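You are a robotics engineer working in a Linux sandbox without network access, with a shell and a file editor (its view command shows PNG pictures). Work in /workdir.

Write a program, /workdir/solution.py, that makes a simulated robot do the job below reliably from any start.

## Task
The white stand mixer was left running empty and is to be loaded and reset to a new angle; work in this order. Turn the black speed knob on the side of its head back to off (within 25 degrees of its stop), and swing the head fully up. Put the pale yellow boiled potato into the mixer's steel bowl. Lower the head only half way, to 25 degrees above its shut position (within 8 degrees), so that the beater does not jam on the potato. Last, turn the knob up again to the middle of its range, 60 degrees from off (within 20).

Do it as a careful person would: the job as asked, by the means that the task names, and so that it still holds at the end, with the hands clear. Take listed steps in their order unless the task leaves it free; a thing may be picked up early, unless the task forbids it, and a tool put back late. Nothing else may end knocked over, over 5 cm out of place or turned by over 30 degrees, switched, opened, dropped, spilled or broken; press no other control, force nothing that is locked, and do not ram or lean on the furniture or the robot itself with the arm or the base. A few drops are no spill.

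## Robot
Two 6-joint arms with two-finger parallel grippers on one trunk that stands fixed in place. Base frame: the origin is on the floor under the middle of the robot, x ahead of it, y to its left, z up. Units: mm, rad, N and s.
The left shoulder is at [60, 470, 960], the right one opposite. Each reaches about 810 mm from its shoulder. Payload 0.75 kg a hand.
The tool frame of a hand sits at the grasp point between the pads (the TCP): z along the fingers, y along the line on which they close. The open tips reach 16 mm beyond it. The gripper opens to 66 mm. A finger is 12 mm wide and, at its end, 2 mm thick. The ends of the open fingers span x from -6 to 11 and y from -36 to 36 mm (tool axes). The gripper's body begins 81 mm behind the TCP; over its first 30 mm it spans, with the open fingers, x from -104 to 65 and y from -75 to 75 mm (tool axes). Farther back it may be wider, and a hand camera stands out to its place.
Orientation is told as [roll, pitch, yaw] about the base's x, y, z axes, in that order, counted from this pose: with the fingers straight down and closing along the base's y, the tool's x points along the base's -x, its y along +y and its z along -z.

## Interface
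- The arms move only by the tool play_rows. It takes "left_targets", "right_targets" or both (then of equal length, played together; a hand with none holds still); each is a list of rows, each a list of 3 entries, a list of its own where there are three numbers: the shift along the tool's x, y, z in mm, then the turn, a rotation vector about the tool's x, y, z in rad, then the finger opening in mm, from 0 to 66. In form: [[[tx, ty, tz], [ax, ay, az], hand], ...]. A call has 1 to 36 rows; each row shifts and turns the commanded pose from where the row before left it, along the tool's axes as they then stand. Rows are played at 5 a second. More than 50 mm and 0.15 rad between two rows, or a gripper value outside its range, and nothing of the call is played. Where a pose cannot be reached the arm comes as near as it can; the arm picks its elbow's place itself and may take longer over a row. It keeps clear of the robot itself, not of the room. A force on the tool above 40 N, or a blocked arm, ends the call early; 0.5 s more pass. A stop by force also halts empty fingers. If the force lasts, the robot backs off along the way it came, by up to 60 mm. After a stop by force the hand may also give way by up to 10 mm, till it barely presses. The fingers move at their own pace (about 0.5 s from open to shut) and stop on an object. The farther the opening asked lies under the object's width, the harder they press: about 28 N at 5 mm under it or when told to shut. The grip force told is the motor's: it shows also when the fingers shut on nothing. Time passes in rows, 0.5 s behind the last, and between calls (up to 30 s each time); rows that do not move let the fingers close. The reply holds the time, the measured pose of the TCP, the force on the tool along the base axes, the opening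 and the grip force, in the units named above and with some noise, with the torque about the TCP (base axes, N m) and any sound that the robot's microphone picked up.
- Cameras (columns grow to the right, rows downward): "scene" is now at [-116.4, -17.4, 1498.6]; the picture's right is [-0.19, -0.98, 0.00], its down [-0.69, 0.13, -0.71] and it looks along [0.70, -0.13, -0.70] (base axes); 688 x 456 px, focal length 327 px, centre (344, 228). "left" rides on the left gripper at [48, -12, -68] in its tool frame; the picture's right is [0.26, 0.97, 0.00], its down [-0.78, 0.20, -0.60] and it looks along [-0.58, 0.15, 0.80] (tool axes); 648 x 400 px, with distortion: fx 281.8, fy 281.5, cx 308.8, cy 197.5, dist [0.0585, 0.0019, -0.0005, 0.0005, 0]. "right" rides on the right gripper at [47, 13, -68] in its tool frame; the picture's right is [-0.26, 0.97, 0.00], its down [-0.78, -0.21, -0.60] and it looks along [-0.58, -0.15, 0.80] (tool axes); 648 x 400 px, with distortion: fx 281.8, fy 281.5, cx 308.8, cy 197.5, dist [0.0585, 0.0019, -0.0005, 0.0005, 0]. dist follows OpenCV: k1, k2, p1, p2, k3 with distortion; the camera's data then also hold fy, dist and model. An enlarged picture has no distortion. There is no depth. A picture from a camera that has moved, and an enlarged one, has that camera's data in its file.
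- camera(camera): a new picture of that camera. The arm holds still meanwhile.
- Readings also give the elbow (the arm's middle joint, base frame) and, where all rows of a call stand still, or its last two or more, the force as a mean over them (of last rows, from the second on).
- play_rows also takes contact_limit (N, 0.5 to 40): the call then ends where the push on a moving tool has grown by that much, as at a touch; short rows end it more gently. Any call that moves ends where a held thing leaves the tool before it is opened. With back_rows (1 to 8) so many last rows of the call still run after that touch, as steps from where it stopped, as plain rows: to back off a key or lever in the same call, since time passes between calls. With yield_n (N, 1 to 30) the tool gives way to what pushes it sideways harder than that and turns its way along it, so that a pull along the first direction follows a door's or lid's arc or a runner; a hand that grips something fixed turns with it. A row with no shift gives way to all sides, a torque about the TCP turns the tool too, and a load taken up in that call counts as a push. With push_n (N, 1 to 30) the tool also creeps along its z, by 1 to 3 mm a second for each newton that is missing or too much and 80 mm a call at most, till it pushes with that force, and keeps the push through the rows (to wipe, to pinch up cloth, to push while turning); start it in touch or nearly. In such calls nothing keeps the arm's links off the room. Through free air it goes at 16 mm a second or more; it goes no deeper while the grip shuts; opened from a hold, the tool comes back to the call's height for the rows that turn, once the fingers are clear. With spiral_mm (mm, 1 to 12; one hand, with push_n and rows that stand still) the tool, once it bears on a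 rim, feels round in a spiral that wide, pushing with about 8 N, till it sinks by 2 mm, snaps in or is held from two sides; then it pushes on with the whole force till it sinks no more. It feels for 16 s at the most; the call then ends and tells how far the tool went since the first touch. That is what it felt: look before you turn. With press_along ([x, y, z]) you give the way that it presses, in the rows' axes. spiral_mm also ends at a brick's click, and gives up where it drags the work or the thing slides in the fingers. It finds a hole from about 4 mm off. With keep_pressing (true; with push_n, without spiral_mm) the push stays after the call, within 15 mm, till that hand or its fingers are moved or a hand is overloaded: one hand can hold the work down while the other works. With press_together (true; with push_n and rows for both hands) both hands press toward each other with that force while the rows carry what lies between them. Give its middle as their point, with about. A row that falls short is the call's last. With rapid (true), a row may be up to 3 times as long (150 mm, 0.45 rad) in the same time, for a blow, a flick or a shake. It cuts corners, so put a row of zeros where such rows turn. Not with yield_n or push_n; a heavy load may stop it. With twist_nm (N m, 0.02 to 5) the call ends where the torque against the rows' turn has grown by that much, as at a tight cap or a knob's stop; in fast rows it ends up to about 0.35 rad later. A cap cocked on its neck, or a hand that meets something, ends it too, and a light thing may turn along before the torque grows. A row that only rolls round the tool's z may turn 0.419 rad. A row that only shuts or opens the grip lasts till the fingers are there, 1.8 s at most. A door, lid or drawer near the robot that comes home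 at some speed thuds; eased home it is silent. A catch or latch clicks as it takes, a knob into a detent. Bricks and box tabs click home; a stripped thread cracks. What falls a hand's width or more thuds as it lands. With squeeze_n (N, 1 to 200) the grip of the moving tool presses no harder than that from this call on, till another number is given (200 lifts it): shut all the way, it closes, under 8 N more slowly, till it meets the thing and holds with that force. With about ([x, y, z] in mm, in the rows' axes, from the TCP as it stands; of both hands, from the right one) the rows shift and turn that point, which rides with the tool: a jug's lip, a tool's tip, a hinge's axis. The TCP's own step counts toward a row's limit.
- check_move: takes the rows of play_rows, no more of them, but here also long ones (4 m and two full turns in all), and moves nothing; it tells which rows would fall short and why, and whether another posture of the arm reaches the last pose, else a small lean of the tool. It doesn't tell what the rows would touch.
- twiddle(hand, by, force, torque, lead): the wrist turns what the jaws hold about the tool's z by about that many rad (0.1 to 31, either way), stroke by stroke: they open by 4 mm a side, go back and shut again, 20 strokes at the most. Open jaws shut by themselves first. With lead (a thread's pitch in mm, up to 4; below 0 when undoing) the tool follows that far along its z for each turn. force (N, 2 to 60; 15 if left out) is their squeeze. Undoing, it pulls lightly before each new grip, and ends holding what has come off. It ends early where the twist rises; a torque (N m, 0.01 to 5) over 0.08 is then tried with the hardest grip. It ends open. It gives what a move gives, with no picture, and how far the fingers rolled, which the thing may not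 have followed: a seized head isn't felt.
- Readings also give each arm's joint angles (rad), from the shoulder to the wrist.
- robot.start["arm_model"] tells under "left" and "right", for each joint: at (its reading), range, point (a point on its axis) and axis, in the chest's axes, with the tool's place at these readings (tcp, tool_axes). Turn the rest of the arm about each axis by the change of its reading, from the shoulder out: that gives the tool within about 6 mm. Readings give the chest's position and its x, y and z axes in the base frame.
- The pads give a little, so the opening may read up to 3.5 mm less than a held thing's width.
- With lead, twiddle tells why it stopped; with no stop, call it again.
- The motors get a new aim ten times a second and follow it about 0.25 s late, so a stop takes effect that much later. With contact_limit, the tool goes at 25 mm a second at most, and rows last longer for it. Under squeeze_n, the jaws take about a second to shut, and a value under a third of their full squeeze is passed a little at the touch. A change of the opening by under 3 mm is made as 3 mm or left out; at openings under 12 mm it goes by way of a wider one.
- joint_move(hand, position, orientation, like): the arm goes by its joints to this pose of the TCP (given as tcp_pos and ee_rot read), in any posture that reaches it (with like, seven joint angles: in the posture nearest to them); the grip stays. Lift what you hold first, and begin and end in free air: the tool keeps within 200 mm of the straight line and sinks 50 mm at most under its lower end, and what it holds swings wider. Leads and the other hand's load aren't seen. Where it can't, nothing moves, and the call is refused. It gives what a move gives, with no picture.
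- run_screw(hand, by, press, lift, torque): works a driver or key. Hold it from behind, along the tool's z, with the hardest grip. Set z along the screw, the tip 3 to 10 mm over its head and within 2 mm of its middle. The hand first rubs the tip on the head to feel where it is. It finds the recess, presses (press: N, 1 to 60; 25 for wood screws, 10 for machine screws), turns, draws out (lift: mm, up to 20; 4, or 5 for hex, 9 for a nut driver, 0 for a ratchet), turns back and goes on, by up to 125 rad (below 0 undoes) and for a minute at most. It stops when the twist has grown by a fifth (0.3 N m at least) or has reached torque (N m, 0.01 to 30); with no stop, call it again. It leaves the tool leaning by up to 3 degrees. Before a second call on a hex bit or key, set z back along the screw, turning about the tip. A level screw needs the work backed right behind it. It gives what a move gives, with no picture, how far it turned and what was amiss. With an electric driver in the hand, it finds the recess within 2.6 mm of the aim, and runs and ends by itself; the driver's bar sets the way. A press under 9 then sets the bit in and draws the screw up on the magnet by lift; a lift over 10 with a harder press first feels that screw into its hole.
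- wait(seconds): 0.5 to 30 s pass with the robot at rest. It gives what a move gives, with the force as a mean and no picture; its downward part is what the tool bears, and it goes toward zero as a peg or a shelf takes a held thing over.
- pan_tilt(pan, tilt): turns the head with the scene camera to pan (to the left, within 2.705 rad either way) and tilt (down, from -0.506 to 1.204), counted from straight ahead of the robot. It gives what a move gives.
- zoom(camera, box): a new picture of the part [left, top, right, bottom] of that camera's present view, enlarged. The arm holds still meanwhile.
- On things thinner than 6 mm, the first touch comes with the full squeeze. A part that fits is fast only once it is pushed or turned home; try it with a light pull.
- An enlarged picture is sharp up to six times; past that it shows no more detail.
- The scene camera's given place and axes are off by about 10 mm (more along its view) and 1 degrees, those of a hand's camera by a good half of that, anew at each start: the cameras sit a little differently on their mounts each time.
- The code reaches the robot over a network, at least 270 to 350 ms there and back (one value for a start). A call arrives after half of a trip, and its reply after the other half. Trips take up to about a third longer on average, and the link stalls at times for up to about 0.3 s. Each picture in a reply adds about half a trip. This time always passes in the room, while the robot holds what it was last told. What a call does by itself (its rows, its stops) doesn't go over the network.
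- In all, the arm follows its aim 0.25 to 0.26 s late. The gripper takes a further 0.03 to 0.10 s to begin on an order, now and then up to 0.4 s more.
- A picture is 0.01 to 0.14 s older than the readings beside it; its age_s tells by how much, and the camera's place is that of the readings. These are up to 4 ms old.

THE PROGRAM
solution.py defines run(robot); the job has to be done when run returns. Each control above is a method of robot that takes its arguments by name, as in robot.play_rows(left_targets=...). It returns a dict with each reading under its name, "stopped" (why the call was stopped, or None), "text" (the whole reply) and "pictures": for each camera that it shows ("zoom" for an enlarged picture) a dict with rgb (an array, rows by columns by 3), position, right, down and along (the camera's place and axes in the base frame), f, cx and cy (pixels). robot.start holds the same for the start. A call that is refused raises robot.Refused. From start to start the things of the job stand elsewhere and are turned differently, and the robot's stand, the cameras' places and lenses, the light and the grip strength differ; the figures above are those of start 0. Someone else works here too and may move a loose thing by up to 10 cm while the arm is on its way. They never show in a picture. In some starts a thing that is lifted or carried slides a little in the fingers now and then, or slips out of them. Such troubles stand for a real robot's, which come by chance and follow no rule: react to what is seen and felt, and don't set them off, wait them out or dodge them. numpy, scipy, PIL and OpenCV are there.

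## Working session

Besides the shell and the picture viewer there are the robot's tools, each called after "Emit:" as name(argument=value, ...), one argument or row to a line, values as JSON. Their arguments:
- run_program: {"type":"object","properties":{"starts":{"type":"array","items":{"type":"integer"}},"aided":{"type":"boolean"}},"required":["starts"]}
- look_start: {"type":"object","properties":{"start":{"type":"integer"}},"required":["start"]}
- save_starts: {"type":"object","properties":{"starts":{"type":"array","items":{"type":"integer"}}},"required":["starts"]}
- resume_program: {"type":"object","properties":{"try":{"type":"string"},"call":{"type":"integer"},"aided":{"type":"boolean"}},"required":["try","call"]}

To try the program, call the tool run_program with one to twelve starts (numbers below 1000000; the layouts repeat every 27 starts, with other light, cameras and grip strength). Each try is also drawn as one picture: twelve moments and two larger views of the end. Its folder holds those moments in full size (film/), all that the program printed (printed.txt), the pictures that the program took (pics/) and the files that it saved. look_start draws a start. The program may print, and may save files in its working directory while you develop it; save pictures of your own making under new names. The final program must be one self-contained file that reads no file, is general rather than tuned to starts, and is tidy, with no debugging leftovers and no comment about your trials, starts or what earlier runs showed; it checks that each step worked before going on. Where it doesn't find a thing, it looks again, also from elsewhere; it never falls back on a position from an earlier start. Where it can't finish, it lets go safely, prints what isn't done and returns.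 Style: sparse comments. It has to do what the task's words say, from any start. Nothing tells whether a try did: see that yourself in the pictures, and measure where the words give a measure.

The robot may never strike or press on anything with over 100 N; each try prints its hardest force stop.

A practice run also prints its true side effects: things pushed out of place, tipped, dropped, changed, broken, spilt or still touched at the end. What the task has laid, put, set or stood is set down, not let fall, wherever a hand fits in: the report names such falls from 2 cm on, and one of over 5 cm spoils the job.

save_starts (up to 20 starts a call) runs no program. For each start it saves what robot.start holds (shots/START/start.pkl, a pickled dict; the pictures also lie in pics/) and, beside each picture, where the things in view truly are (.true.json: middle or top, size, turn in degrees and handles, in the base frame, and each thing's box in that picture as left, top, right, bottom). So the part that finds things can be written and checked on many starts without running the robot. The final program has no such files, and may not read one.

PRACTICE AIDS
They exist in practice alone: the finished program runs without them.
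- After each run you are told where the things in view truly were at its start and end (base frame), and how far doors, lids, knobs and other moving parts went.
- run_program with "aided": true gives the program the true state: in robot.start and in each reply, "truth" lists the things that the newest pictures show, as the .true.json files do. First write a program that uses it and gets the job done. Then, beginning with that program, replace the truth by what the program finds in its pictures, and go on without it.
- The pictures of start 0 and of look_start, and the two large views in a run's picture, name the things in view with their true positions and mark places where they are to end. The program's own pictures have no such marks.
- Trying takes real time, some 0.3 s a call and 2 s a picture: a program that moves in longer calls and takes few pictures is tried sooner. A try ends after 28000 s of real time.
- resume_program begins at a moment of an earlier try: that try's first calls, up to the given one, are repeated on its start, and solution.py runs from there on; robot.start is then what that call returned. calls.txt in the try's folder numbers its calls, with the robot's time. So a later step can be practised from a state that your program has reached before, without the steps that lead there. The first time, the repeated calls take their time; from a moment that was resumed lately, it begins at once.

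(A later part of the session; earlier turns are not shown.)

View /workdir/tmp/m0.png

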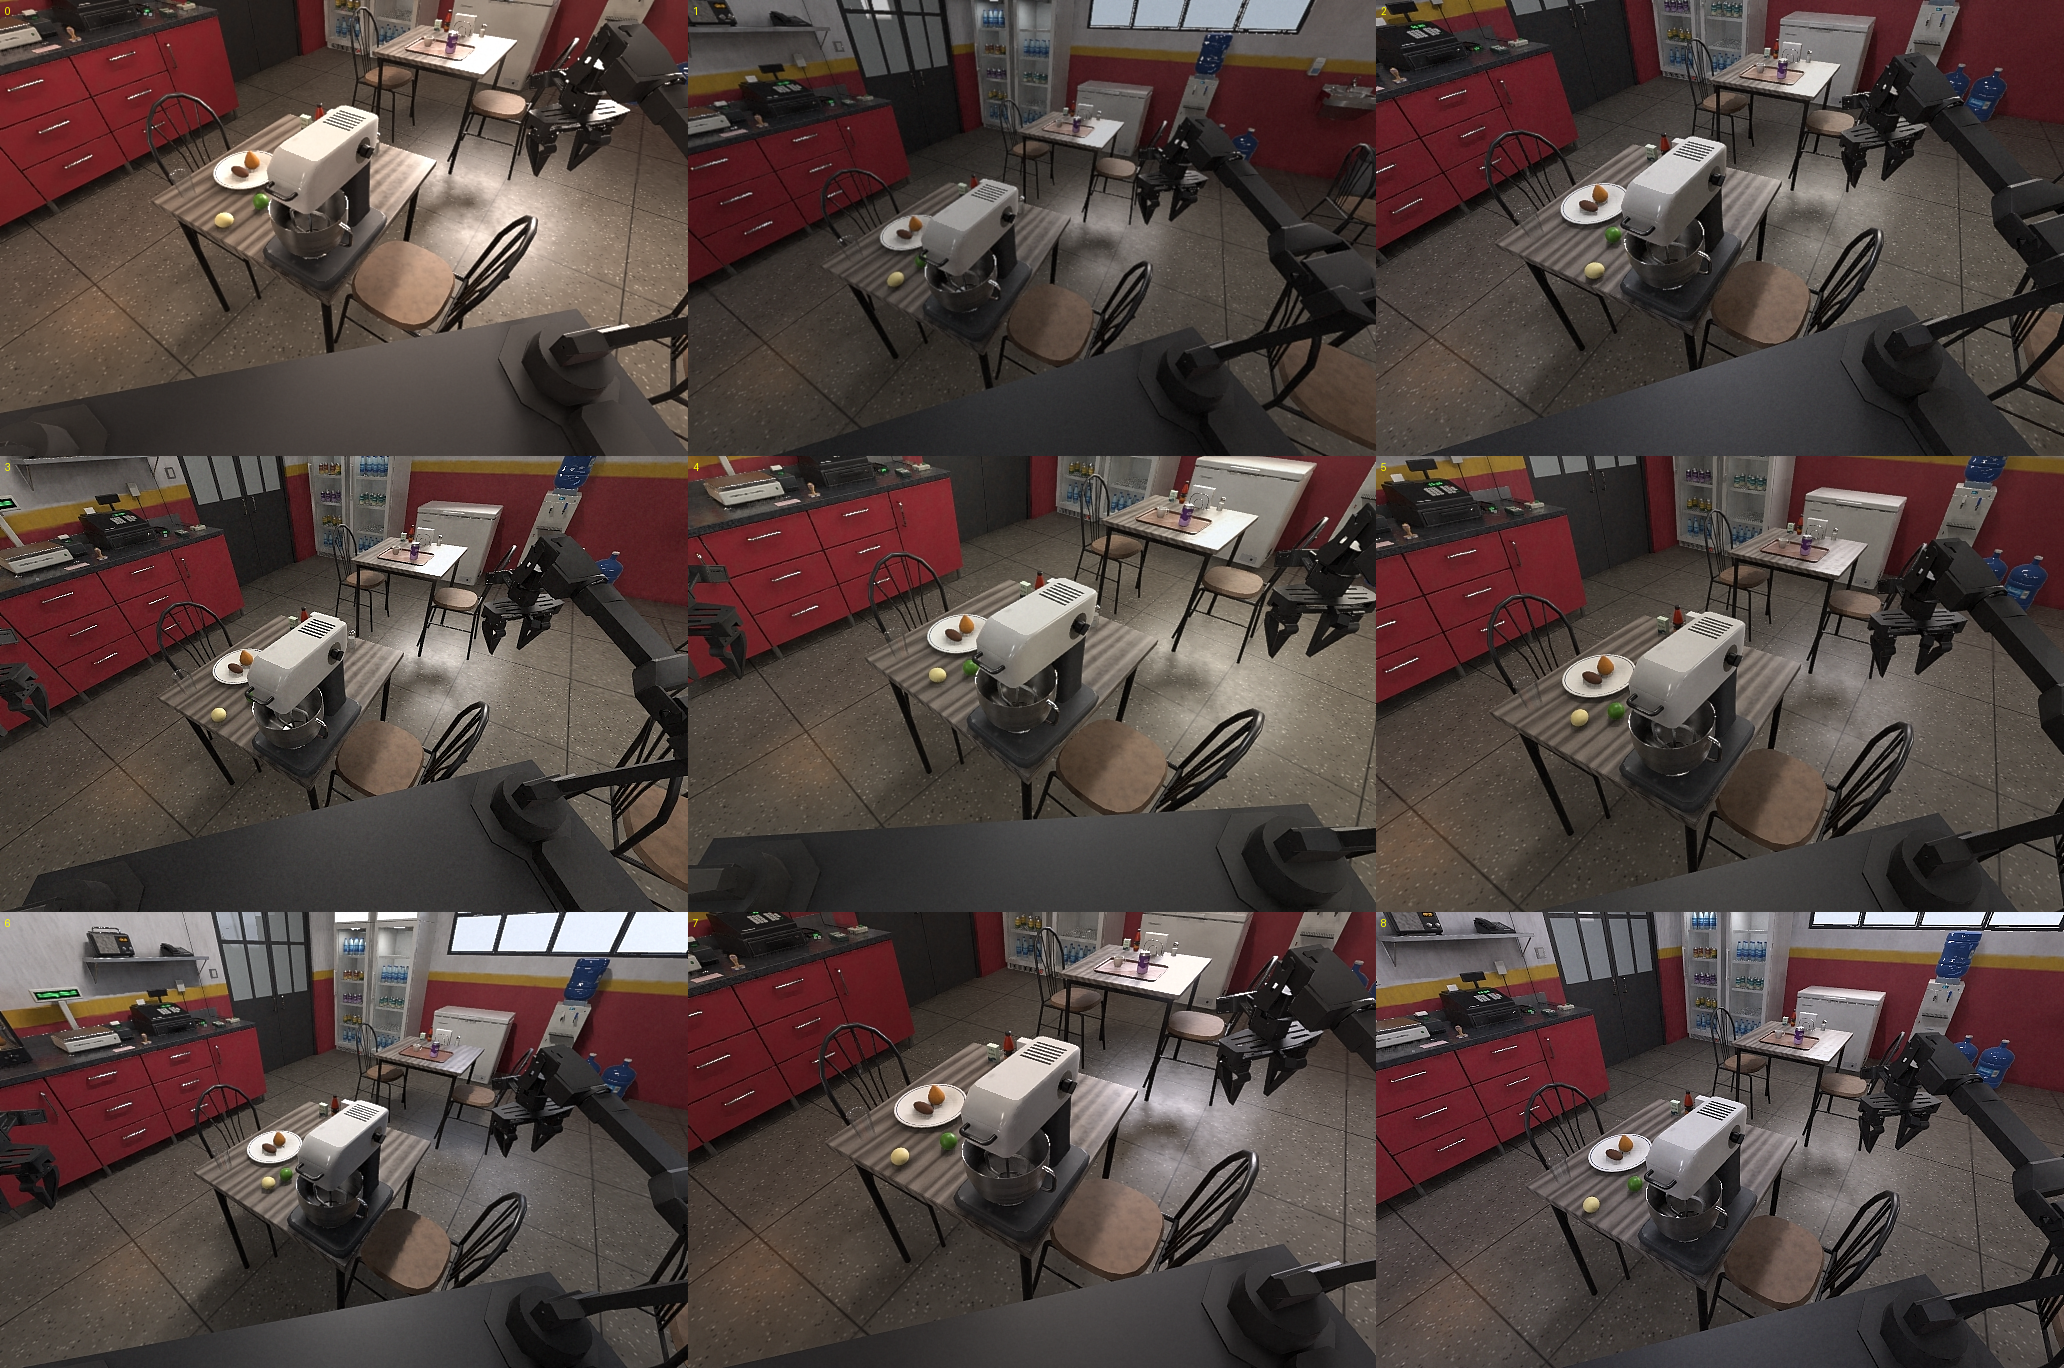

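View /workdir/tmp/m1.png

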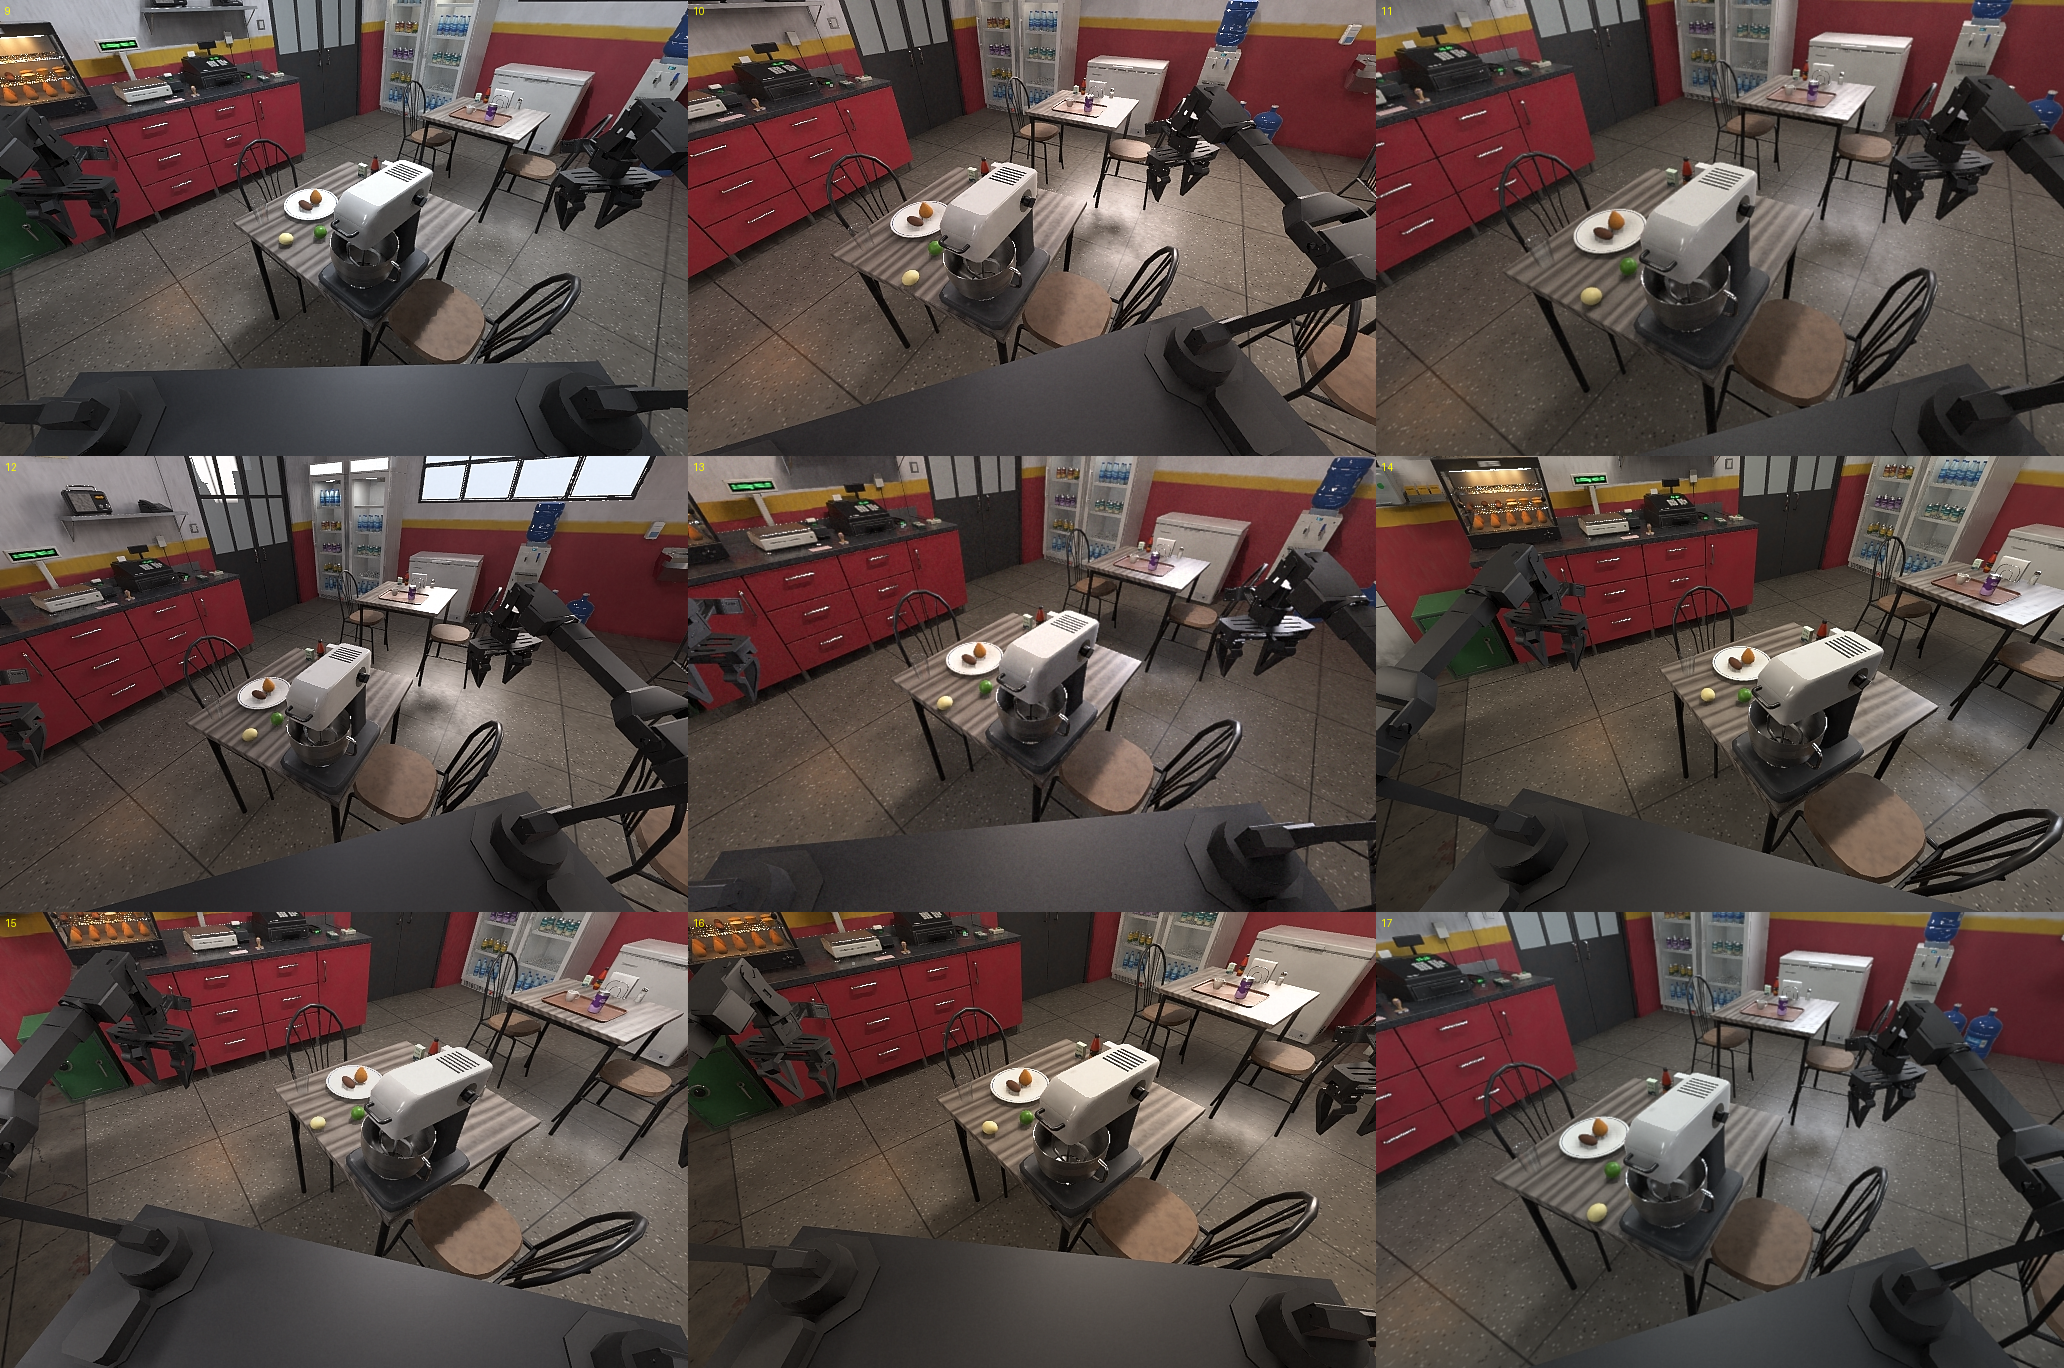

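View /workdir/tmp/m2.png

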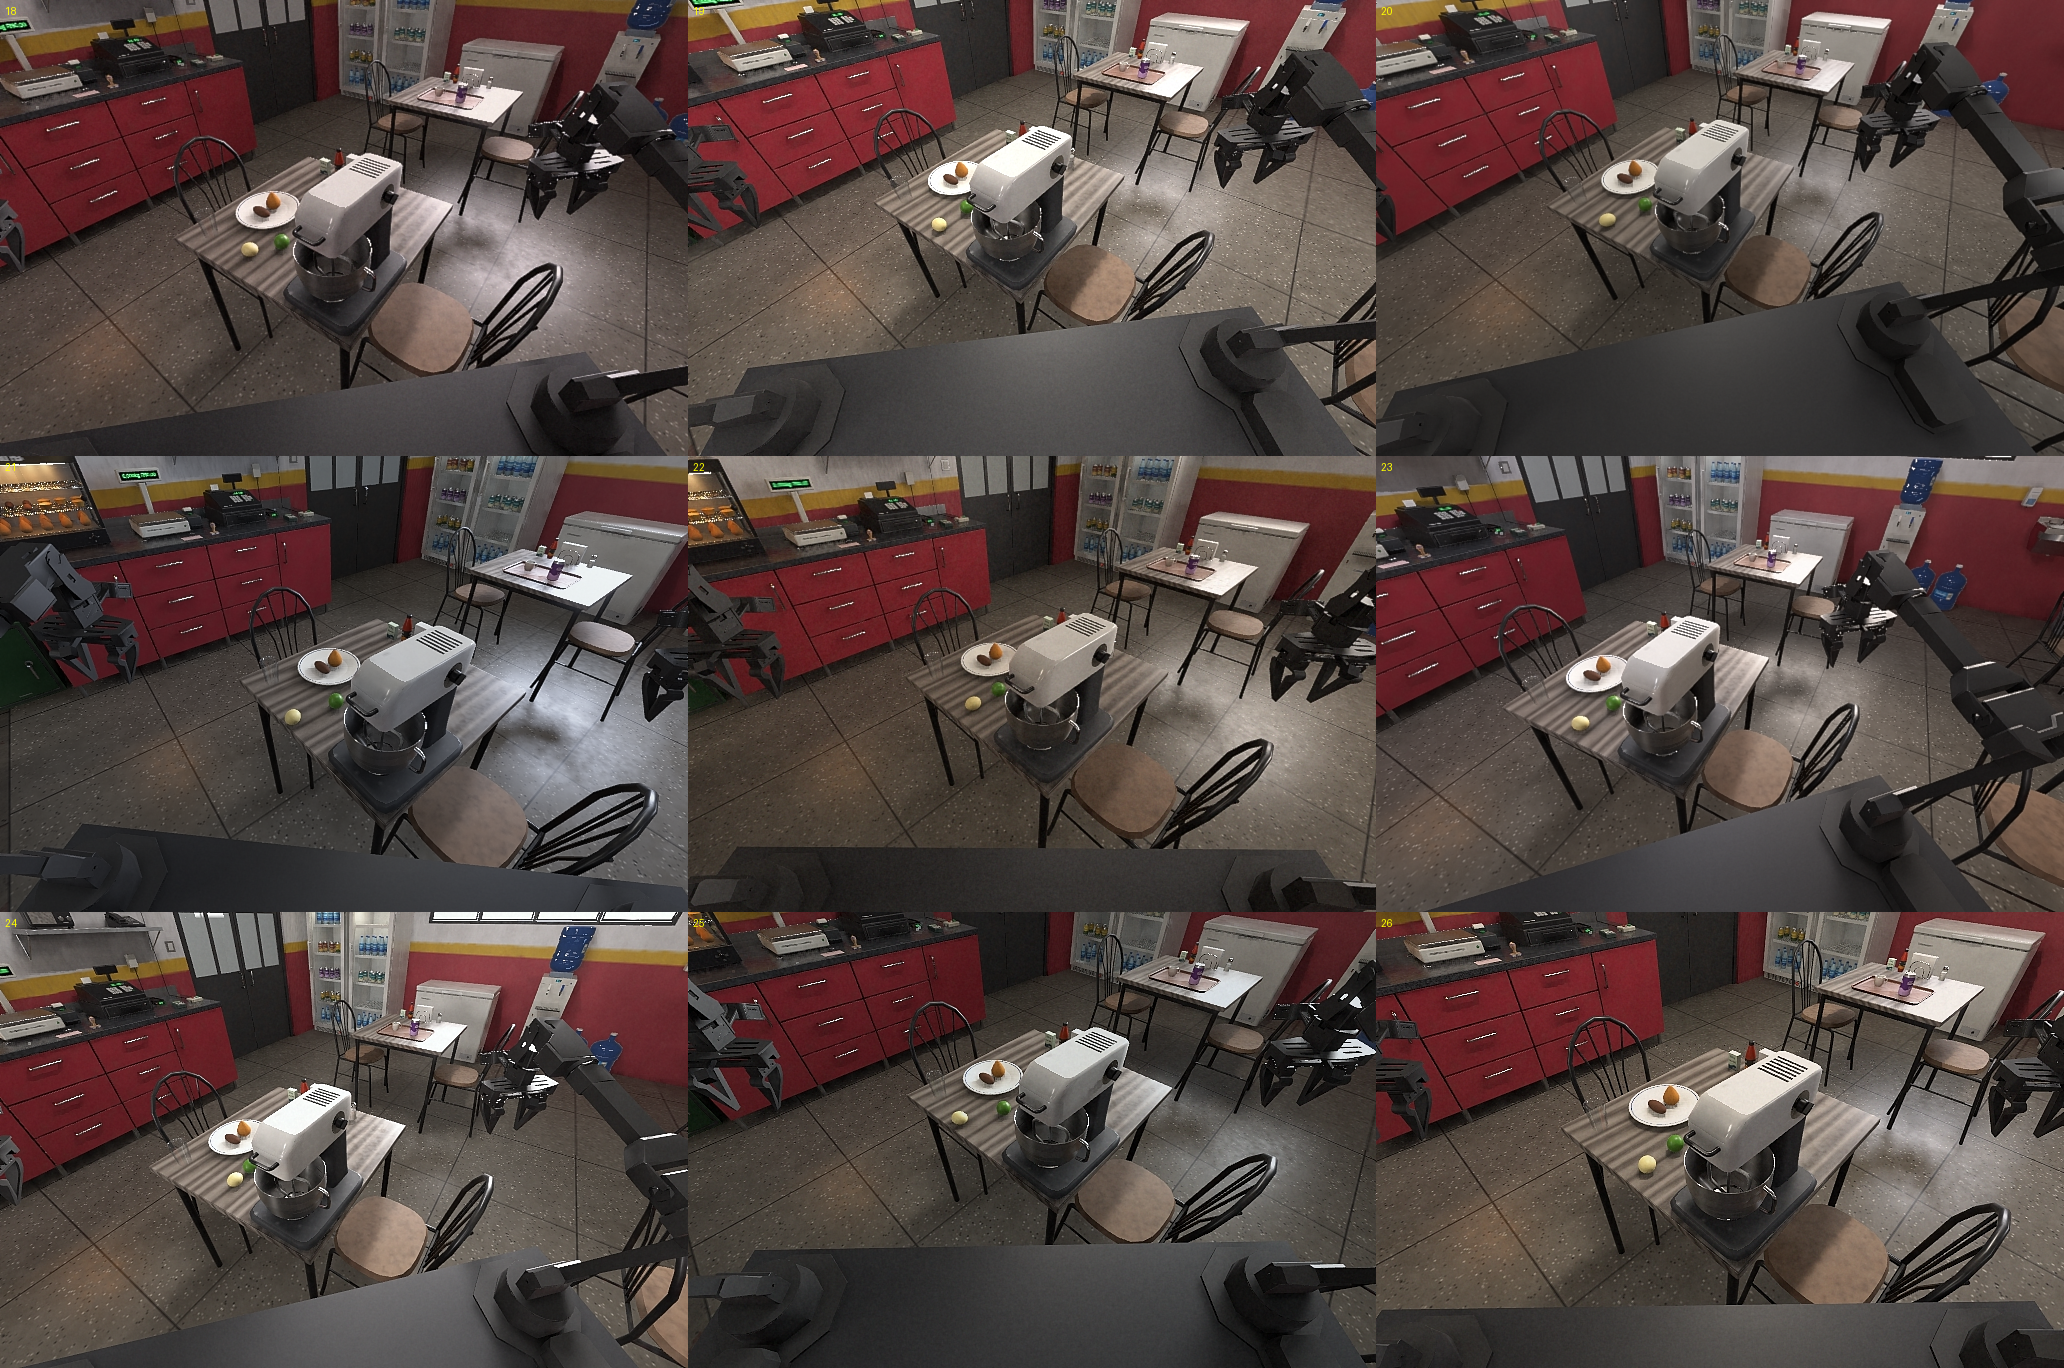

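```bash
cd /workdir; python3 -c "
import json,pickle,numpy as np
for s in range(40):
    T={t['name']:t for t in json.load(open(f'shots/{s}/pics/000_scene.true.json'))['things']}
    d=pickle.load(open(f'shots/{s}/start.pkl','rb'))
    k=T.get('stand mixer speed dial');h=T.get('stand mixer head');p=T.get('boiled potato');b=T.get('mixer bowl')
    ax=np.array(h['axis']); f=np.array([-ax[1],ax[0],0]);pv=np.array(h['pivot'])
    def L(x):
        x=np.array(x)-pv; return [int(round(x@f)),int(round(x@ax)),int(x[2])]
    print(s,'piv',h['pivot'],'ax',round(np.degrees(np.arctan2(ax[1],ax[0]))),'hnd',L(h['handles'][0]),'K',k and (L(k['handles'][0]),L(k['pivot']),k['now'],round(float(np.dot(k['axis'],ax)))),'P',p and (p['centre'],p['size'],p['yaw']),'B',L(b['centre']),b['size'],b['foot_top_z'],L(b['handles'][0]), [n for n in T if n not in ('stand mixer speed dial','stand mixer head','boiled potato','mixer bowl')], d['head pan, tilt'], d['chest position'][2])
"
```

```text
0 piv [661.0, -180.0, 992.0] ax 45 hnd [302, 0, 56] K ([50, -72, 56], [50, -62, 56], 60.0, 1) P ([687.0, 229.0, 781.0], [50.0, 57.0, 43.0], -178.0) B [206, -18, -116] [237.0, 200.0, 150.0] [800.0, 951.0] [206, -131, -92] [] [-0.19, 0.782] 959.9
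1 piv [626.0, -145.0, 992.0] ax 45 hnd [302, 0, 56] K ([50, -72, 56], [50, -62, 56], 60.0, 1) P ([647.0, 237.0, 781.0], [50.0, 57.0, 43.0], -130.0) B [206, -18, -116] [237.0, 200.0, 150.0] [800.0, 951.0] [206, -131, -92] [] [-0.304, 0.667] 960.0
2 piv [626.0, -216.0, 992.0] ax 45 hnd [302, 0, 56] K ([50, -72, 56], [50, -62, 56], 60.0, 1) P ([580.0, 141.0, 781.0], [50.0, 57.0, 43.0], -20.0) B [206, -18, -116] [237.0, 200.0, 150.0] [800.0, 951.0] [206, -131, -92] [] [-0.295, 0.714] 960.0
3 piv [590.0, -110.0, 992.0] ax 45 hnd [302, 1, 56] K ([50, -71, 56], [50, -61, 56], 60.0, 1) P ([611.0, 301.0, 781.0], [50.0, 57.0, 43.0], 102.0) B [205, -18, -116] [237.0, 200.0, 150.0] [800.0, 951.0] [205, -130, -92] [] [-0.223, 0.754] 959.9
4 piv [626.0, -145.0, 992.0] ax 45 hnd [302, 0, 56] K ([50, -72, 56], [50, -62, 56], 60.0, 1) P ([690.0, 253.0, 781.0], [50.0, 57.0, 43.0], -28.0) B [206, -18, -116] [237.0, 200.0, 150.0] [800.0, 951.0] [206, -131, -92] [] [-0.056, 0.757] 960.0
5 piv [626.0, -216.0, 992.0] ax 45 hnd [302, 0, 56] K ([50, -72, 56], [50, -62, 56], 60.0, 1) P ([713.0, 185.0, 781.0], [50.0, 57.0, 43.0], -102.0) B [206, -18, -116] [237.0, 200.0, 150.0] [800.0, 951.0] [206, -131, -92] [] [-0.243, 0.667] 959.9
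6 piv [626.0, -216.0, 992.0] ax 45 hnd [302, 0, 56] K ([50, -72, 56], [50, -62, 56], 60.0, 1) P ([682.0, 145.0, 781.0], [50.0, 57.0, 43.0], 128.0) B [206, -18, -116] [237.0, 200.0, 150.0] [800.0, 951.0] [206, -131, -92] [] [-0.162, 0.595] 960.1
7 piv [626.0, -216.0, 992.0] ax 45 hnd [302, 0, 56] K ([50, -72, 56], [50, -62, 56], 60.0, 1) P ([686.0, 219.0, 781.0], [50.0, 57.0, 43.0], -106.0) B [206, -18, -116] [237.0, 200.0, 150.0] [800.0, 951.0] [206, -131, -92] [] [-0.215, 0.747] 960.1
8 piv [626.0, -216.0, 992.0] ax 45 hnd [302, 0, 56] K ([50, -72, 56], [50, -62, 56], 60.0, 1) P ([654.0, 217.0, 781.0], [50.0, 57.0, 43.0], -76.0) B [206, -18, -116] [237.0, 200.0, 150.0] [800.0, 951.0] [206, -131, -92] [] [-0.23, 0.606] 960.0
9 piv [626.0, -216.0, 992.0] ax 45 hnd [302, 0, 56] K ([50, -72, 56], [50, -62, 56], 60.0, 1) P ([684.0, 209.0, 781.0], [50.0, 57.0, 43.0], 170.0) B [206, -18, -116] [237.0, 200.0, 150.0] [800.0, 951.0] [206, -131, -92] [] [-0.019, 0.714] 960.1
10 piv [590.0, -180.0, 992.0] ax 45 hnd [302, 1, 56] K ([50, -71, 56], [50, -61, 56], 60.0, 1) P ([564.0, 197.0, 781.0], [50.0, 57.0, 43.0], 46.0) B [205, -18, -116] [237.0, 200.0, 150.0] [800.0, 951.0] [205, -130, -92] [] [-0.279, 0.688] 959.9
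11 piv [626.0, -216.0, 992.0] ax 45 hnd [302, 0, 56] K ([50, -72, 56], [50, -62, 56], 60.0, 1) P ([626.0, 182.0, 781.0], [50.0, 57.0, 43.0], -24.0) B [206, -18, -116] [237.0, 200.0, 150.0] [800.0, 951.0] [206, -131, -92] [] [-0.253, 0.651] 959.8
12 piv [626.0, -216.0, 992.0] ax 45 hnd [302, 0, 56] K ([50, -72, 56], [50, -62, 56], 60.0, 1) P ([657.0, 183.0, 781.0], [50.0, 57.0, 43.0], -155.0) B [206, -18, -116] [237.0, 200.0, 150.0] [800.0, 951.0] [206, -131, -92] [] [-0.227, 0.616] 960.0
13 piv [626.0, -216.0, 992.0] ax 45 hnd [302, 0, 56] K ([50, -72, 56], [50, -62, 56], 60.0, 1) P ([646.0, 221.0, 781.0], [50.0, 57.0, 43.0], 53.0) B [206, -18, -116] [237.0, 200.0, 150.0] [800.0, 951.0] [206, -131, -92] [] [-0.082, 0.679] 959.9
14 piv [626.0, -145.0, 992.0] ax 45 hnd [302, 0, 56] K ([50, -72, 56], [50, -62, 56], 60.0, 1) P ([689.0, 279.0, 781.0], [50.0, 57.0, 43.0], -46.0) B [206, -18, -116] [237.0, 200.0, 150.0] [800.0, 951.0] [206, -131, -92] [] [0.241, 0.688] 959.8
15 piv [626.0, -145.0, 992.0] ax 45 hnd [302, 0, 56] K ([50, -72, 56], [50, -62, 56], 60.0, 1) P ([633.0, 279.0, 781.0], [50.0, 57.0, 43.0], 42.0) B [206, -18, -116] [237.0, 200.0, 150.0] [800.0, 951.0] [206, -131, -92] [] [0.234, 0.782] 960.1
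16 piv [590.0, -180.0, 992.0] ax 45 hnd [302, 1, 56] K ([50, -71, 56], [50, -61, 56], 60.0, 1) P ([619.0, 236.0, 781.0], [50.0, 57.0, 43.0], -23.0) B [205, -18, -116] [237.0, 200.0, 150.0] [800.0, 951.0] [205, -130, -92] [] [0.101, 0.791] 959.9
17 piv [626.0, -216.0, 992.0] ax 45 hnd [302, 0, 56] K ([50, -72, 56], [50, -62, 56], 60.0, 1) P ([554.0, 130.0, 781.0], [50.0, 57.0, 43.0], -135.0) B [206, -18, -116] [237.0, 200.0, 150.0] [800.0, 951.0] [206, -131, -92] [] [-0.309, 0.67] 959.7
18 piv [626.0, -216.0, 992.0] ax 45 hnd [302, 0, 56] K ([50, -72, 56], [50, -62, 56], 60.0, 1) P ([698.0, 183.0, 781.0], [50.0, 57.0, 43.0], 151.0) B [206, -18, -116] [237.0, 200.0, 150.0] [800.0, 951.0] [206, -131, -92] [] [-0.141, 0.688] 959.9
19 piv [626.0, -145.0, 992.0] ax 45 hnd [302, 0, 56] K ([50, -72, 56], [50, -62, 56], 60.0, 1) P ([637.0, 245.0, 781.0], [50.0, 57.0, 43.0], 132.0) B [206, -18, -116] [237.0, 200.0, 150.0] [800.0, 951.0] [206, -131, -92] [] [-0.129, 0.813] 960.0
20 piv [626.0, -216.0, 992.0] ax 45 hnd [302, 0, 56] K ([50, -72, 56], [50, -62, 56], 60.0, 1) P ([665.0, 216.0, 781.0], [50.0, 57.0, 43.0], 12.0) B [206, -18, -116] [237.0, 200.0, 150.0] [800.0, 951.0] [206, -131, -92] [] [-0.236, 0.829] 959.8
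21 piv [590.0, -180.0, 992.0] ax 45 hnd [302, 1, 56] K ([50, -71, 56], [50, -61, 56], 60.0, 1) P ([593.0, 243.0, 781.0], [50.0, 57.0, 43.0], 75.0) B [205, -18, -116] [237.0, 200.0, 150.0] [800.0, 951.0] [205, -130, -92] [] [0.105, 0.675] 959.9
22 piv [661.0, -180.0, 992.0] ax 45 hnd [302, 0, 56] K ([50, -72, 56], [50, -62, 56], 60.0, 1) P ([679.0, 195.0, 781.0], [50.0, 57.0, 43.0], 48.0) B [206, -18, -116] [237.0, 200.0, 150.0] [800.0, 951.0] [206, -131, -92] [] [-0.003, 0.677] 960.2
23 piv [626.0, -216.0, 992.0] ax 45 hnd [302, 0, 56] K ([50, -72, 56], [50, -62, 56], 60.0, 1) P ([649.0, 187.0, 781.0], [50.0, 57.0, 43.0], 145.0) B [206, -18, -116] [237.0, 200.0, 150.0] [800.0, 951.0] [206, -131, -92] [] [-0.311, 0.691] 959.7
24 piv [626.0, -145.0, 992.0] ax 45 hnd [302, 0, 56] K ([50, -72, 56], [50, -62, 56], 60.0, 1) P ([660.0, 199.0, 781.0], [50.0, 57.0, 43.0], -129.0) B [206, -18, -116] [237.0, 200.0, 150.0] [800.0, 951.0] [206, -131, -92] [] [-0.222, 0.681] 959.8
25 piv [626.0, -216.0, 992.0] ax 45 hnd [302, 0, 56] K ([50, -72, 56], [50, -62, 56], 60.0, 1) P ([669.0, 231.0, 781.0], [50.0, 57.0, 43.0], -10.0) B [206, -18, -116] [237.0, 200.0, 150.0] [800.0, 951.0] [206, -131, -92] [] [-0.026, 0.798] 959.9
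26 piv [590.0, -180.0, 992.0] ax 45 hnd [302, 1, 56] K ([50, -71, 56], [50, -61, 56], 60.0, 1) P ([597.0, 187.0, 781.0], [50.0, 57.0, 43.0], -86.0) B [205, -18, -116] [237.0, 200.0, 150.0] [800.0, 951.0] [205, -130, -92] [] [-0.019, 0.709] 960.2
27 piv [661.0, -180.0, 992.0] ax 45 hnd [302, 0, 56] K ([50, -72, 56], [50, -62, 56], 60.0, 1) P ([687.0, 229.0, 781.0], [50.0, 57.0, 43.0], -178.0) B [206, -18, -116] [237.0, 200.0, 150.0] [800.0, 951.0] [206, -131, -92] [] [-0.051, 0.609] 960.0
28 piv [626.0, -145.0, 992.0] ax 45 hnd [302, 0, 56] K ([50, -72, 56], [50, -62, 56], 60.0, 1) P ([647.0, 237.0, 781.0], [50.0, 57.0, 43.0], -130.0) B [206, -18, -116] [237.0, 200.0, 150.0] [800.0, 951.0] [206, -131, -92] [] [-0.124, 0.782] 959.9
29 piv [626.0, -216.0, 992.0] ax 45 hnd [302, 0, 56] K ([50, -72, 56], [50, -62, 56], 60.0, 1) P ([580.0, 141.0, 781.0], [50.0, 57.0, 43.0], -20.0) B [206, -18, -116] [237.0, 200.0, 150.0] [800.0, 951.0] [206, -131, -92] [] [-0.312, 0.627] 960.0
30 piv [590.0, -110.0, 992.0] ax 45 hnd [302, 1, 56] K ([50, -71, 56], [50, -61, 56], 60.0, 1) P ([611.0, 301.0, 781.0], [50.0, 57.0, 43.0], 102.0) B [205, -18, -116] [237.0, 200.0, 150.0] [800.0, 951.0] [205, -130, -92] [] [0.061, 0.663] 960.1
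31 piv [626.0, -145.0, 992.0] ax 45 hnd [302, 0, 56] K ([50, -72, 56], [50, -62, 56], 60.0, 1) P ([690.0, 253.0, 781.0], [50.0, 57.0, 43.0], -28.0) B [206, -18, -116] [237.0, 200.0, 150.0] [800.0, 951.0] [206, -131, -92] [] [-0.07, 0.784] 960.1
32 piv [626.0, -216.0, 992.0] ax 45 hnd [302, 0, 56] K ([50, -72, 56], [50, -62, 56], 60.0, 1) P ([713.0, 185.0, 781.0], [50.0, 57.0, 43.0], -102.0) B [206, -18, -116] [237.0, 200.0, 150.0] [800.0, 951.0] [206, -131, -92] [] [0.103, 0.635] 960.1
33 piv [626.0, -216.0, 992.0] ax 45 hnd [302, 0, 56] K ([50, -72, 56], [50, -62, 56], 60.0, 1) P ([682.0, 145.0, 781.0], [50.0, 57.0, 43.0], 128.0) B [206, -18, -116] [237.0, 200.0, 150.0] [800.0, 951.0] [206, -131, -92] [] [-0.044, 0.672] 960.1
34 piv [626.0, -216.0, 992.0] ax 45 hnd [302, 0, 56] K ([50, -72, 56], [50, -62, 56], 60.0, 1) P ([686.0, 219.0, 781.0], [50.0, 57.0, 43.0], -106.0) B [206, -18, -116] [237.0, 200.0, 150.0] [800.0, 951.0] [206, -131, -92] [] [-0.206, 0.656] 960.2
35 piv [626.0, -216.0, 992.0] ax 45 hnd [302, 0, 56] K ([50, -72, 56], [50, -62, 56], 60.0, 1) P ([654.0, 217.0, 781.0], [50.0, 57.0, 43.0], -76.0) B [206, -18, -116] [237.0, 200.0, 150.0] [800.0, 951.0] [206, -131, -92] [] [0.173, 0.695] 960.0
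36 piv [626.0, -216.0, 992.0] ax 45 hnd [302, 0, 56] K ([50, -72, 56], [50, -62, 56], 60.0, 1) P ([684.0, 209.0, 781.0], [50.0, 57.0, 43.0], 170.0) B [206, -18, -116] [237.0, 200.0, 150.0] [800.0, 951.0] [206, -131, -92] [] [-0.199, 0.709] 960.1
37 piv [590.0, -180.0, 992.0] ax 45 hnd [302, 1, 56] K ([50, -71, 56], [50, -61, 56], 60.0, 1) P ([564.0, 197.0, 781.0], [50.0, 57.0, 43.0], 46.0) B [205, -18, -116] [237.0, 200.0, 150.0] [800.0, 951.0] [205, -130, -92] [] [0.176, 0.686] 959.8
38 piv [626.0, -216.0, 992.0] ax 45 hnd [302, 0, 56] K ([50, -72, 56], [50, -62, 56], 60.0, 1) P ([626.0, 182.0, 781.0], [50.0, 57.0, 43.0], -24.0) B [206, -18, -116] [237.0, 200.0, 150.0] [800.0, 951.0] [206, -131, -92] [] [0.047, 0.737] 960.0
39 piv [626.0, -216.0, 992.0] ax 45 hnd [302, 0, 56] K ([50, -72, 56], [50, -62, 56], 60.0, 1) P ([657.0, 183.0, 781.0], [50.0, 57.0, 43.0], -155.0) B [206, -18, -116] [237.0, 200.0, 150.0] [800.0, 951.0] [206, -131, -92] [] [-0.031, 0.663] 960.1
```

```bash
cd /workdir; mkdir -p dev; cat > dev/base.py <<'EOF'
import numpy as np, cv2, pickle
from scipy.spatial.transform import Rotation as Rot
R0 = np.diag([-1.0, 1.0, -1.0])
UP = np.array([0, 0, 1.0])
def unit(v):
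    v = np.asarray(v, float); return v / np.linalg.norm(v)
def rotv(v): return Rot.from_rotvec(v).as_matrix()
def logR(R): return Rot.from_matrix(R).as_rotvec()
def from_rpy(r): return Rot.from_euler('xyz', r).as_matrix() @ R0
def to_rpy(R): return Rot.from_matrix(R @ R0).as_euler('xyz')
def frame(z, x):
    z = unit(z); x = np.asarray(x, float); x = unit(x - z * (x @ z))
    return np.column_stack([x, np.cross(z, x), z])
def pose(r, h): return np.array(r[h + '_tcp_pos']), from_rpy(r[h + '_ee_rot'])
def show(tag, r, h):
    print(tag, 't', r['time'], r[h + '_tcp_pos'], r[h + '_ee_rot'], 'F', r[h + '_ft_force'], 'T', r[h + '_wrist_torque'], 'gap', r[h + '_finger_gap'], r[h + '_finger_force'], 'q', r[h + '_joint angles'], 'stop', r['stopped'], list(r.get('pictures', {})))
EOF
cat > dev/e1.py <<'EOF'
def run(robot):
    s = robot.start
    T = {t['name']: t for t in s['truth']} if isinstance(s['truth'], list) else s['truth']
    print(s['truth'])
    h = T['stand mixer head']
    a = unit(h['axis']); f = np.array([-a[1], a[0], 0]); piv = np.array(h['pivot'])
    L = lambda x, y, z: piv + x * f + y * a + z * UP
    log = []
    r = robot.zoom(camera='scene', box=[240, 90, 420, 300]); log.append(r); print(r['text'])
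    r = robot.zoom(camera='scene', box=[330, 110, 410, 190]); log.append(r)
    r = robot.zoom(camera='scene', box=[500, 10, 688, 190]); log.append(r)
    R = frame(a, -UP)
    r = robot.joint_move(hand='right', position=list(L(50, -190, 56)), orientation=list(to_rpy(R))); print(r['text']); print(L(50, -190, 56), to_rpy(R))
    r = robot.camera(camera='right'); log.append(r); print(r['text'])
    R = frame(-f, -UP)
    r = robot.joint_move(hand='left', position=list(L(420, 0, 56)), orientation=list(to_rpy(R))); show('l', r, 'left'); print(L(420, 0, 56), to_rpy(R))
    r = robot.camera(camera='left'); log.append(r)
    r = robot.play_rows(right_targets=[[[0, 0, 20], [0, 0, 0], 66]] * 3, left_targets=[[[0, 0, 20], [0, 0, 0], 66]] * 3); log.append(r); print(r['text']); print(list(r['pictures']))
    r = robot.play_rows(right_targets=[[[0, 0, 0], [0, 0, 0], 66]] * 2); show('r', r, 'right')
    r = robot.play_rows(right_targets=[[[0, 0, 0], [0, 0, 0], 66]] * 2); show('r', r, 'right')
    r = robot.play_rows(right_targets=[[[0, 0, 0], [0, 0, 0], 0]] * 4); show('r', r, 'right')
    r = robot.camera(camera='scene'); log.append(r)
    r = robot.zoom(camera='scene', box=[150, 90, 500, 350]); log.append(r)
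    pickle.dump(log, open('log.pkl', 'wb'))
EOF
cat dev/base.py dev/e1.py > solution.py
```

```text
(no output)
```

Emit:
run_program(
  starts=[0],
  aided=true,
)

```text
start 0: the program ran to its end; ended at 17 s after 13 calls; force stops 0; side effects: none; picture: runs/003_start0/film.png
truly, at the start (base frame, mm): stand mixer speed dial middle [574.0, -196.0, 1048.0], turned to 60.0 degrees (shut 0.0, open 120.0); stand mixer head middle [574.0, -92.0, 1046.0], turned to -0.0 degrees (shut 0.0, open 50.0); boiled potato middle [687.0, 229.0, 781.0], turned -178.0 degrees; mixer bowl middle [503.0, -48.0, 876.0], turned -135.0 degrees
truly, at the end (base frame, mm): stand mixer speed dial middle [574.0, -196.0, 1048.0], turned to 60.0 degrees (shut 0.0, open 120.0); stand mixer head middle [574.0, -92.0, 1046.0], turned to -0.0 degrees (shut 0.0, open 50.0); boiled potato middle [687.0, 229.0, 781.0], turned -178.0 degrees; mixer bowl middle [503.0, -48.0, 876.0], turned -135.0 degrees; stand mixer beater middle [516.0, -35.0, 891.0], turned to 8723.4 degrees (shut 0.0, open 180.0); stand mixer middle [566.0, -85.0, 872.0], turned -135.0 degrees; green lime middle [750.0, 113.0, 786.0], turned 135.0 degrees
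truly, parts that move: stand mixer speed dial turns from 0 (shut) to 120 (open) degrees: 60 at the start, 60 to 60 on the way, 60 at the end; stand mixer head turns from 0 (shut) to 50 (open) degrees: -0 at the start, -0 to -0 on the way, -0 at the end; stand mixer beater turns from 0 (shut) to 180 (open) degrees: 4349.4 at the start, 4349.4 to 8723.4 on the way, 8723.4 at the end
("solution.py")["run"](Robot())
time: 5.0
left_tcp_pos: [300.2, 469.9, 1158.3]
left_ee_rot: [0.002, 0.007, 0.002]
left_ft_force: [-0.6, -0.8, -1.1]
left_wrist_torque: [0.03, -0.23, 0.05]
left_finger_gap: 66.0
left_finger_force: 0.0
left_joint angles: [0.002, -0.337, 0.0, 1.585, -0.002, 1.902, 0.002]
left_elbow: [17.0, 469.9, 1263.0]
right_tcp_pos: [491.2, -279.5, 1047.2]
right_ee_rot: [0.773, -1.567, 0.017]
right_ft_force: [1.1, -2.7, 4.8]
right_wrist_torque: [0.2, -0.28, 0.31]
right_finger_gap: 66.0
right_finger_force: 0.1
right_joint angles: [0.166, 0.063, 0.0, 2.272, 2.335, 0.942, -2.592]
right_elbow: [137.0, -457.0, 1255.9]
chest position: [-0.0, 0.1, 959.9]
chest axes: [[1.0, 0.0, 0.0], [0.0, 1.0, 0.0], [0.0, 0.0, 1.0]]
head pan, tilt: [-0.19, 0.782]
[ 491.29437252 -278.99494937 1048.        ] [ 0.78539816 -1.57079633  0.        ]
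taken
l t 9.6 [364.6, 117.4, 1047.0] [-0.173, -1.565, -0.611] F [1.7, -1.0, 7.8] T [0.2, 0.29, 0.04] gap 66.0 0.1 q [0.913, -0.014, 0.0, 2.372, 0.183, -0.789, -0.129] stop None []
[ 364.0151519  116.9848481 1048.       ] [-0.78539816 -1.57079633  0.        ]
time: 11.5
left_tcp_pos: [403.9, 76.8, 1041.1]
left_ee_rot: [0.004, -1.555, -0.791]
left_ft_force: [-9.4, 8.8, 0.8]
left_wrist_torque: [-0.25, -0.21, 0.11]
left_finger_gap: 66.0
left_finger_force: 0.1
left_joint angles: [0.892, 0.148, 0.0, 2.169, 0.155, -0.737, -0.115]
left_elbow: [125.0, 390.1, 1248.0]
right_tcp_pos: [530.2, -239.0, 1041.9]
right_ee_rot: [0.489, -1.553, 0.3]
right_ft_force: [-11.5, -5.1, 2.0]
right_wrist_torque: [0.17, -0.25, 0.3]
right_finger_gap: 66.0
right_finger_force: 0.2
right_joint angles: [0.264, 0.194, 0.0, 2.098, 2.41, 0.848, -2.608]
right_elbow: [171.9, -440.0, 1243.0]
left joints allow a turn about the tool's z of: [2.793, -3.142]
right joints allow a turn about the tool's z of: [5.585, -0.349]
chest position: [-0.0, 0.1, 959.9]
chest axes: [[1.0, 0.0, 0.0], [0.0, 1.0, 0.0], [0.0, 0.0, 1.0]]
head pan, tilt: [-0.19, 0.782]
[]
r t 12.8 [531.2, -237.9, 1042.0] [0.498, -1.555, 0.292] F [-11.4, -4.7, 2.3] T [0.22, -0.28, 0.31] gap 66.0 0.1 q [0.267, 0.195, 0.0, 2.094, 2.414, 0.846, -2.609] stop None []
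r t 14.0 [531.4, -237.8, 1042.2] [0.492, -1.555, 0.297] F [-9.8, -3.9, 2.4] T [0.2, -0.25, 0.29] gap 66.0 0.1 q [0.267, 0.197, 0.0, 2.093, 2.414, 0.846, -2.609] stop None []
r t 16.0 [531.9, -237.5, 1041.3] [0.331, -1.553, 0.459] F [-10.4, -2.8, -0.5] T [0.33, -0.26, 0.16] gap 0.0 21.8 q [0.267, 0.199, 0.0, 2.091, 2.41, 0.846, -2.611] stop None []
```

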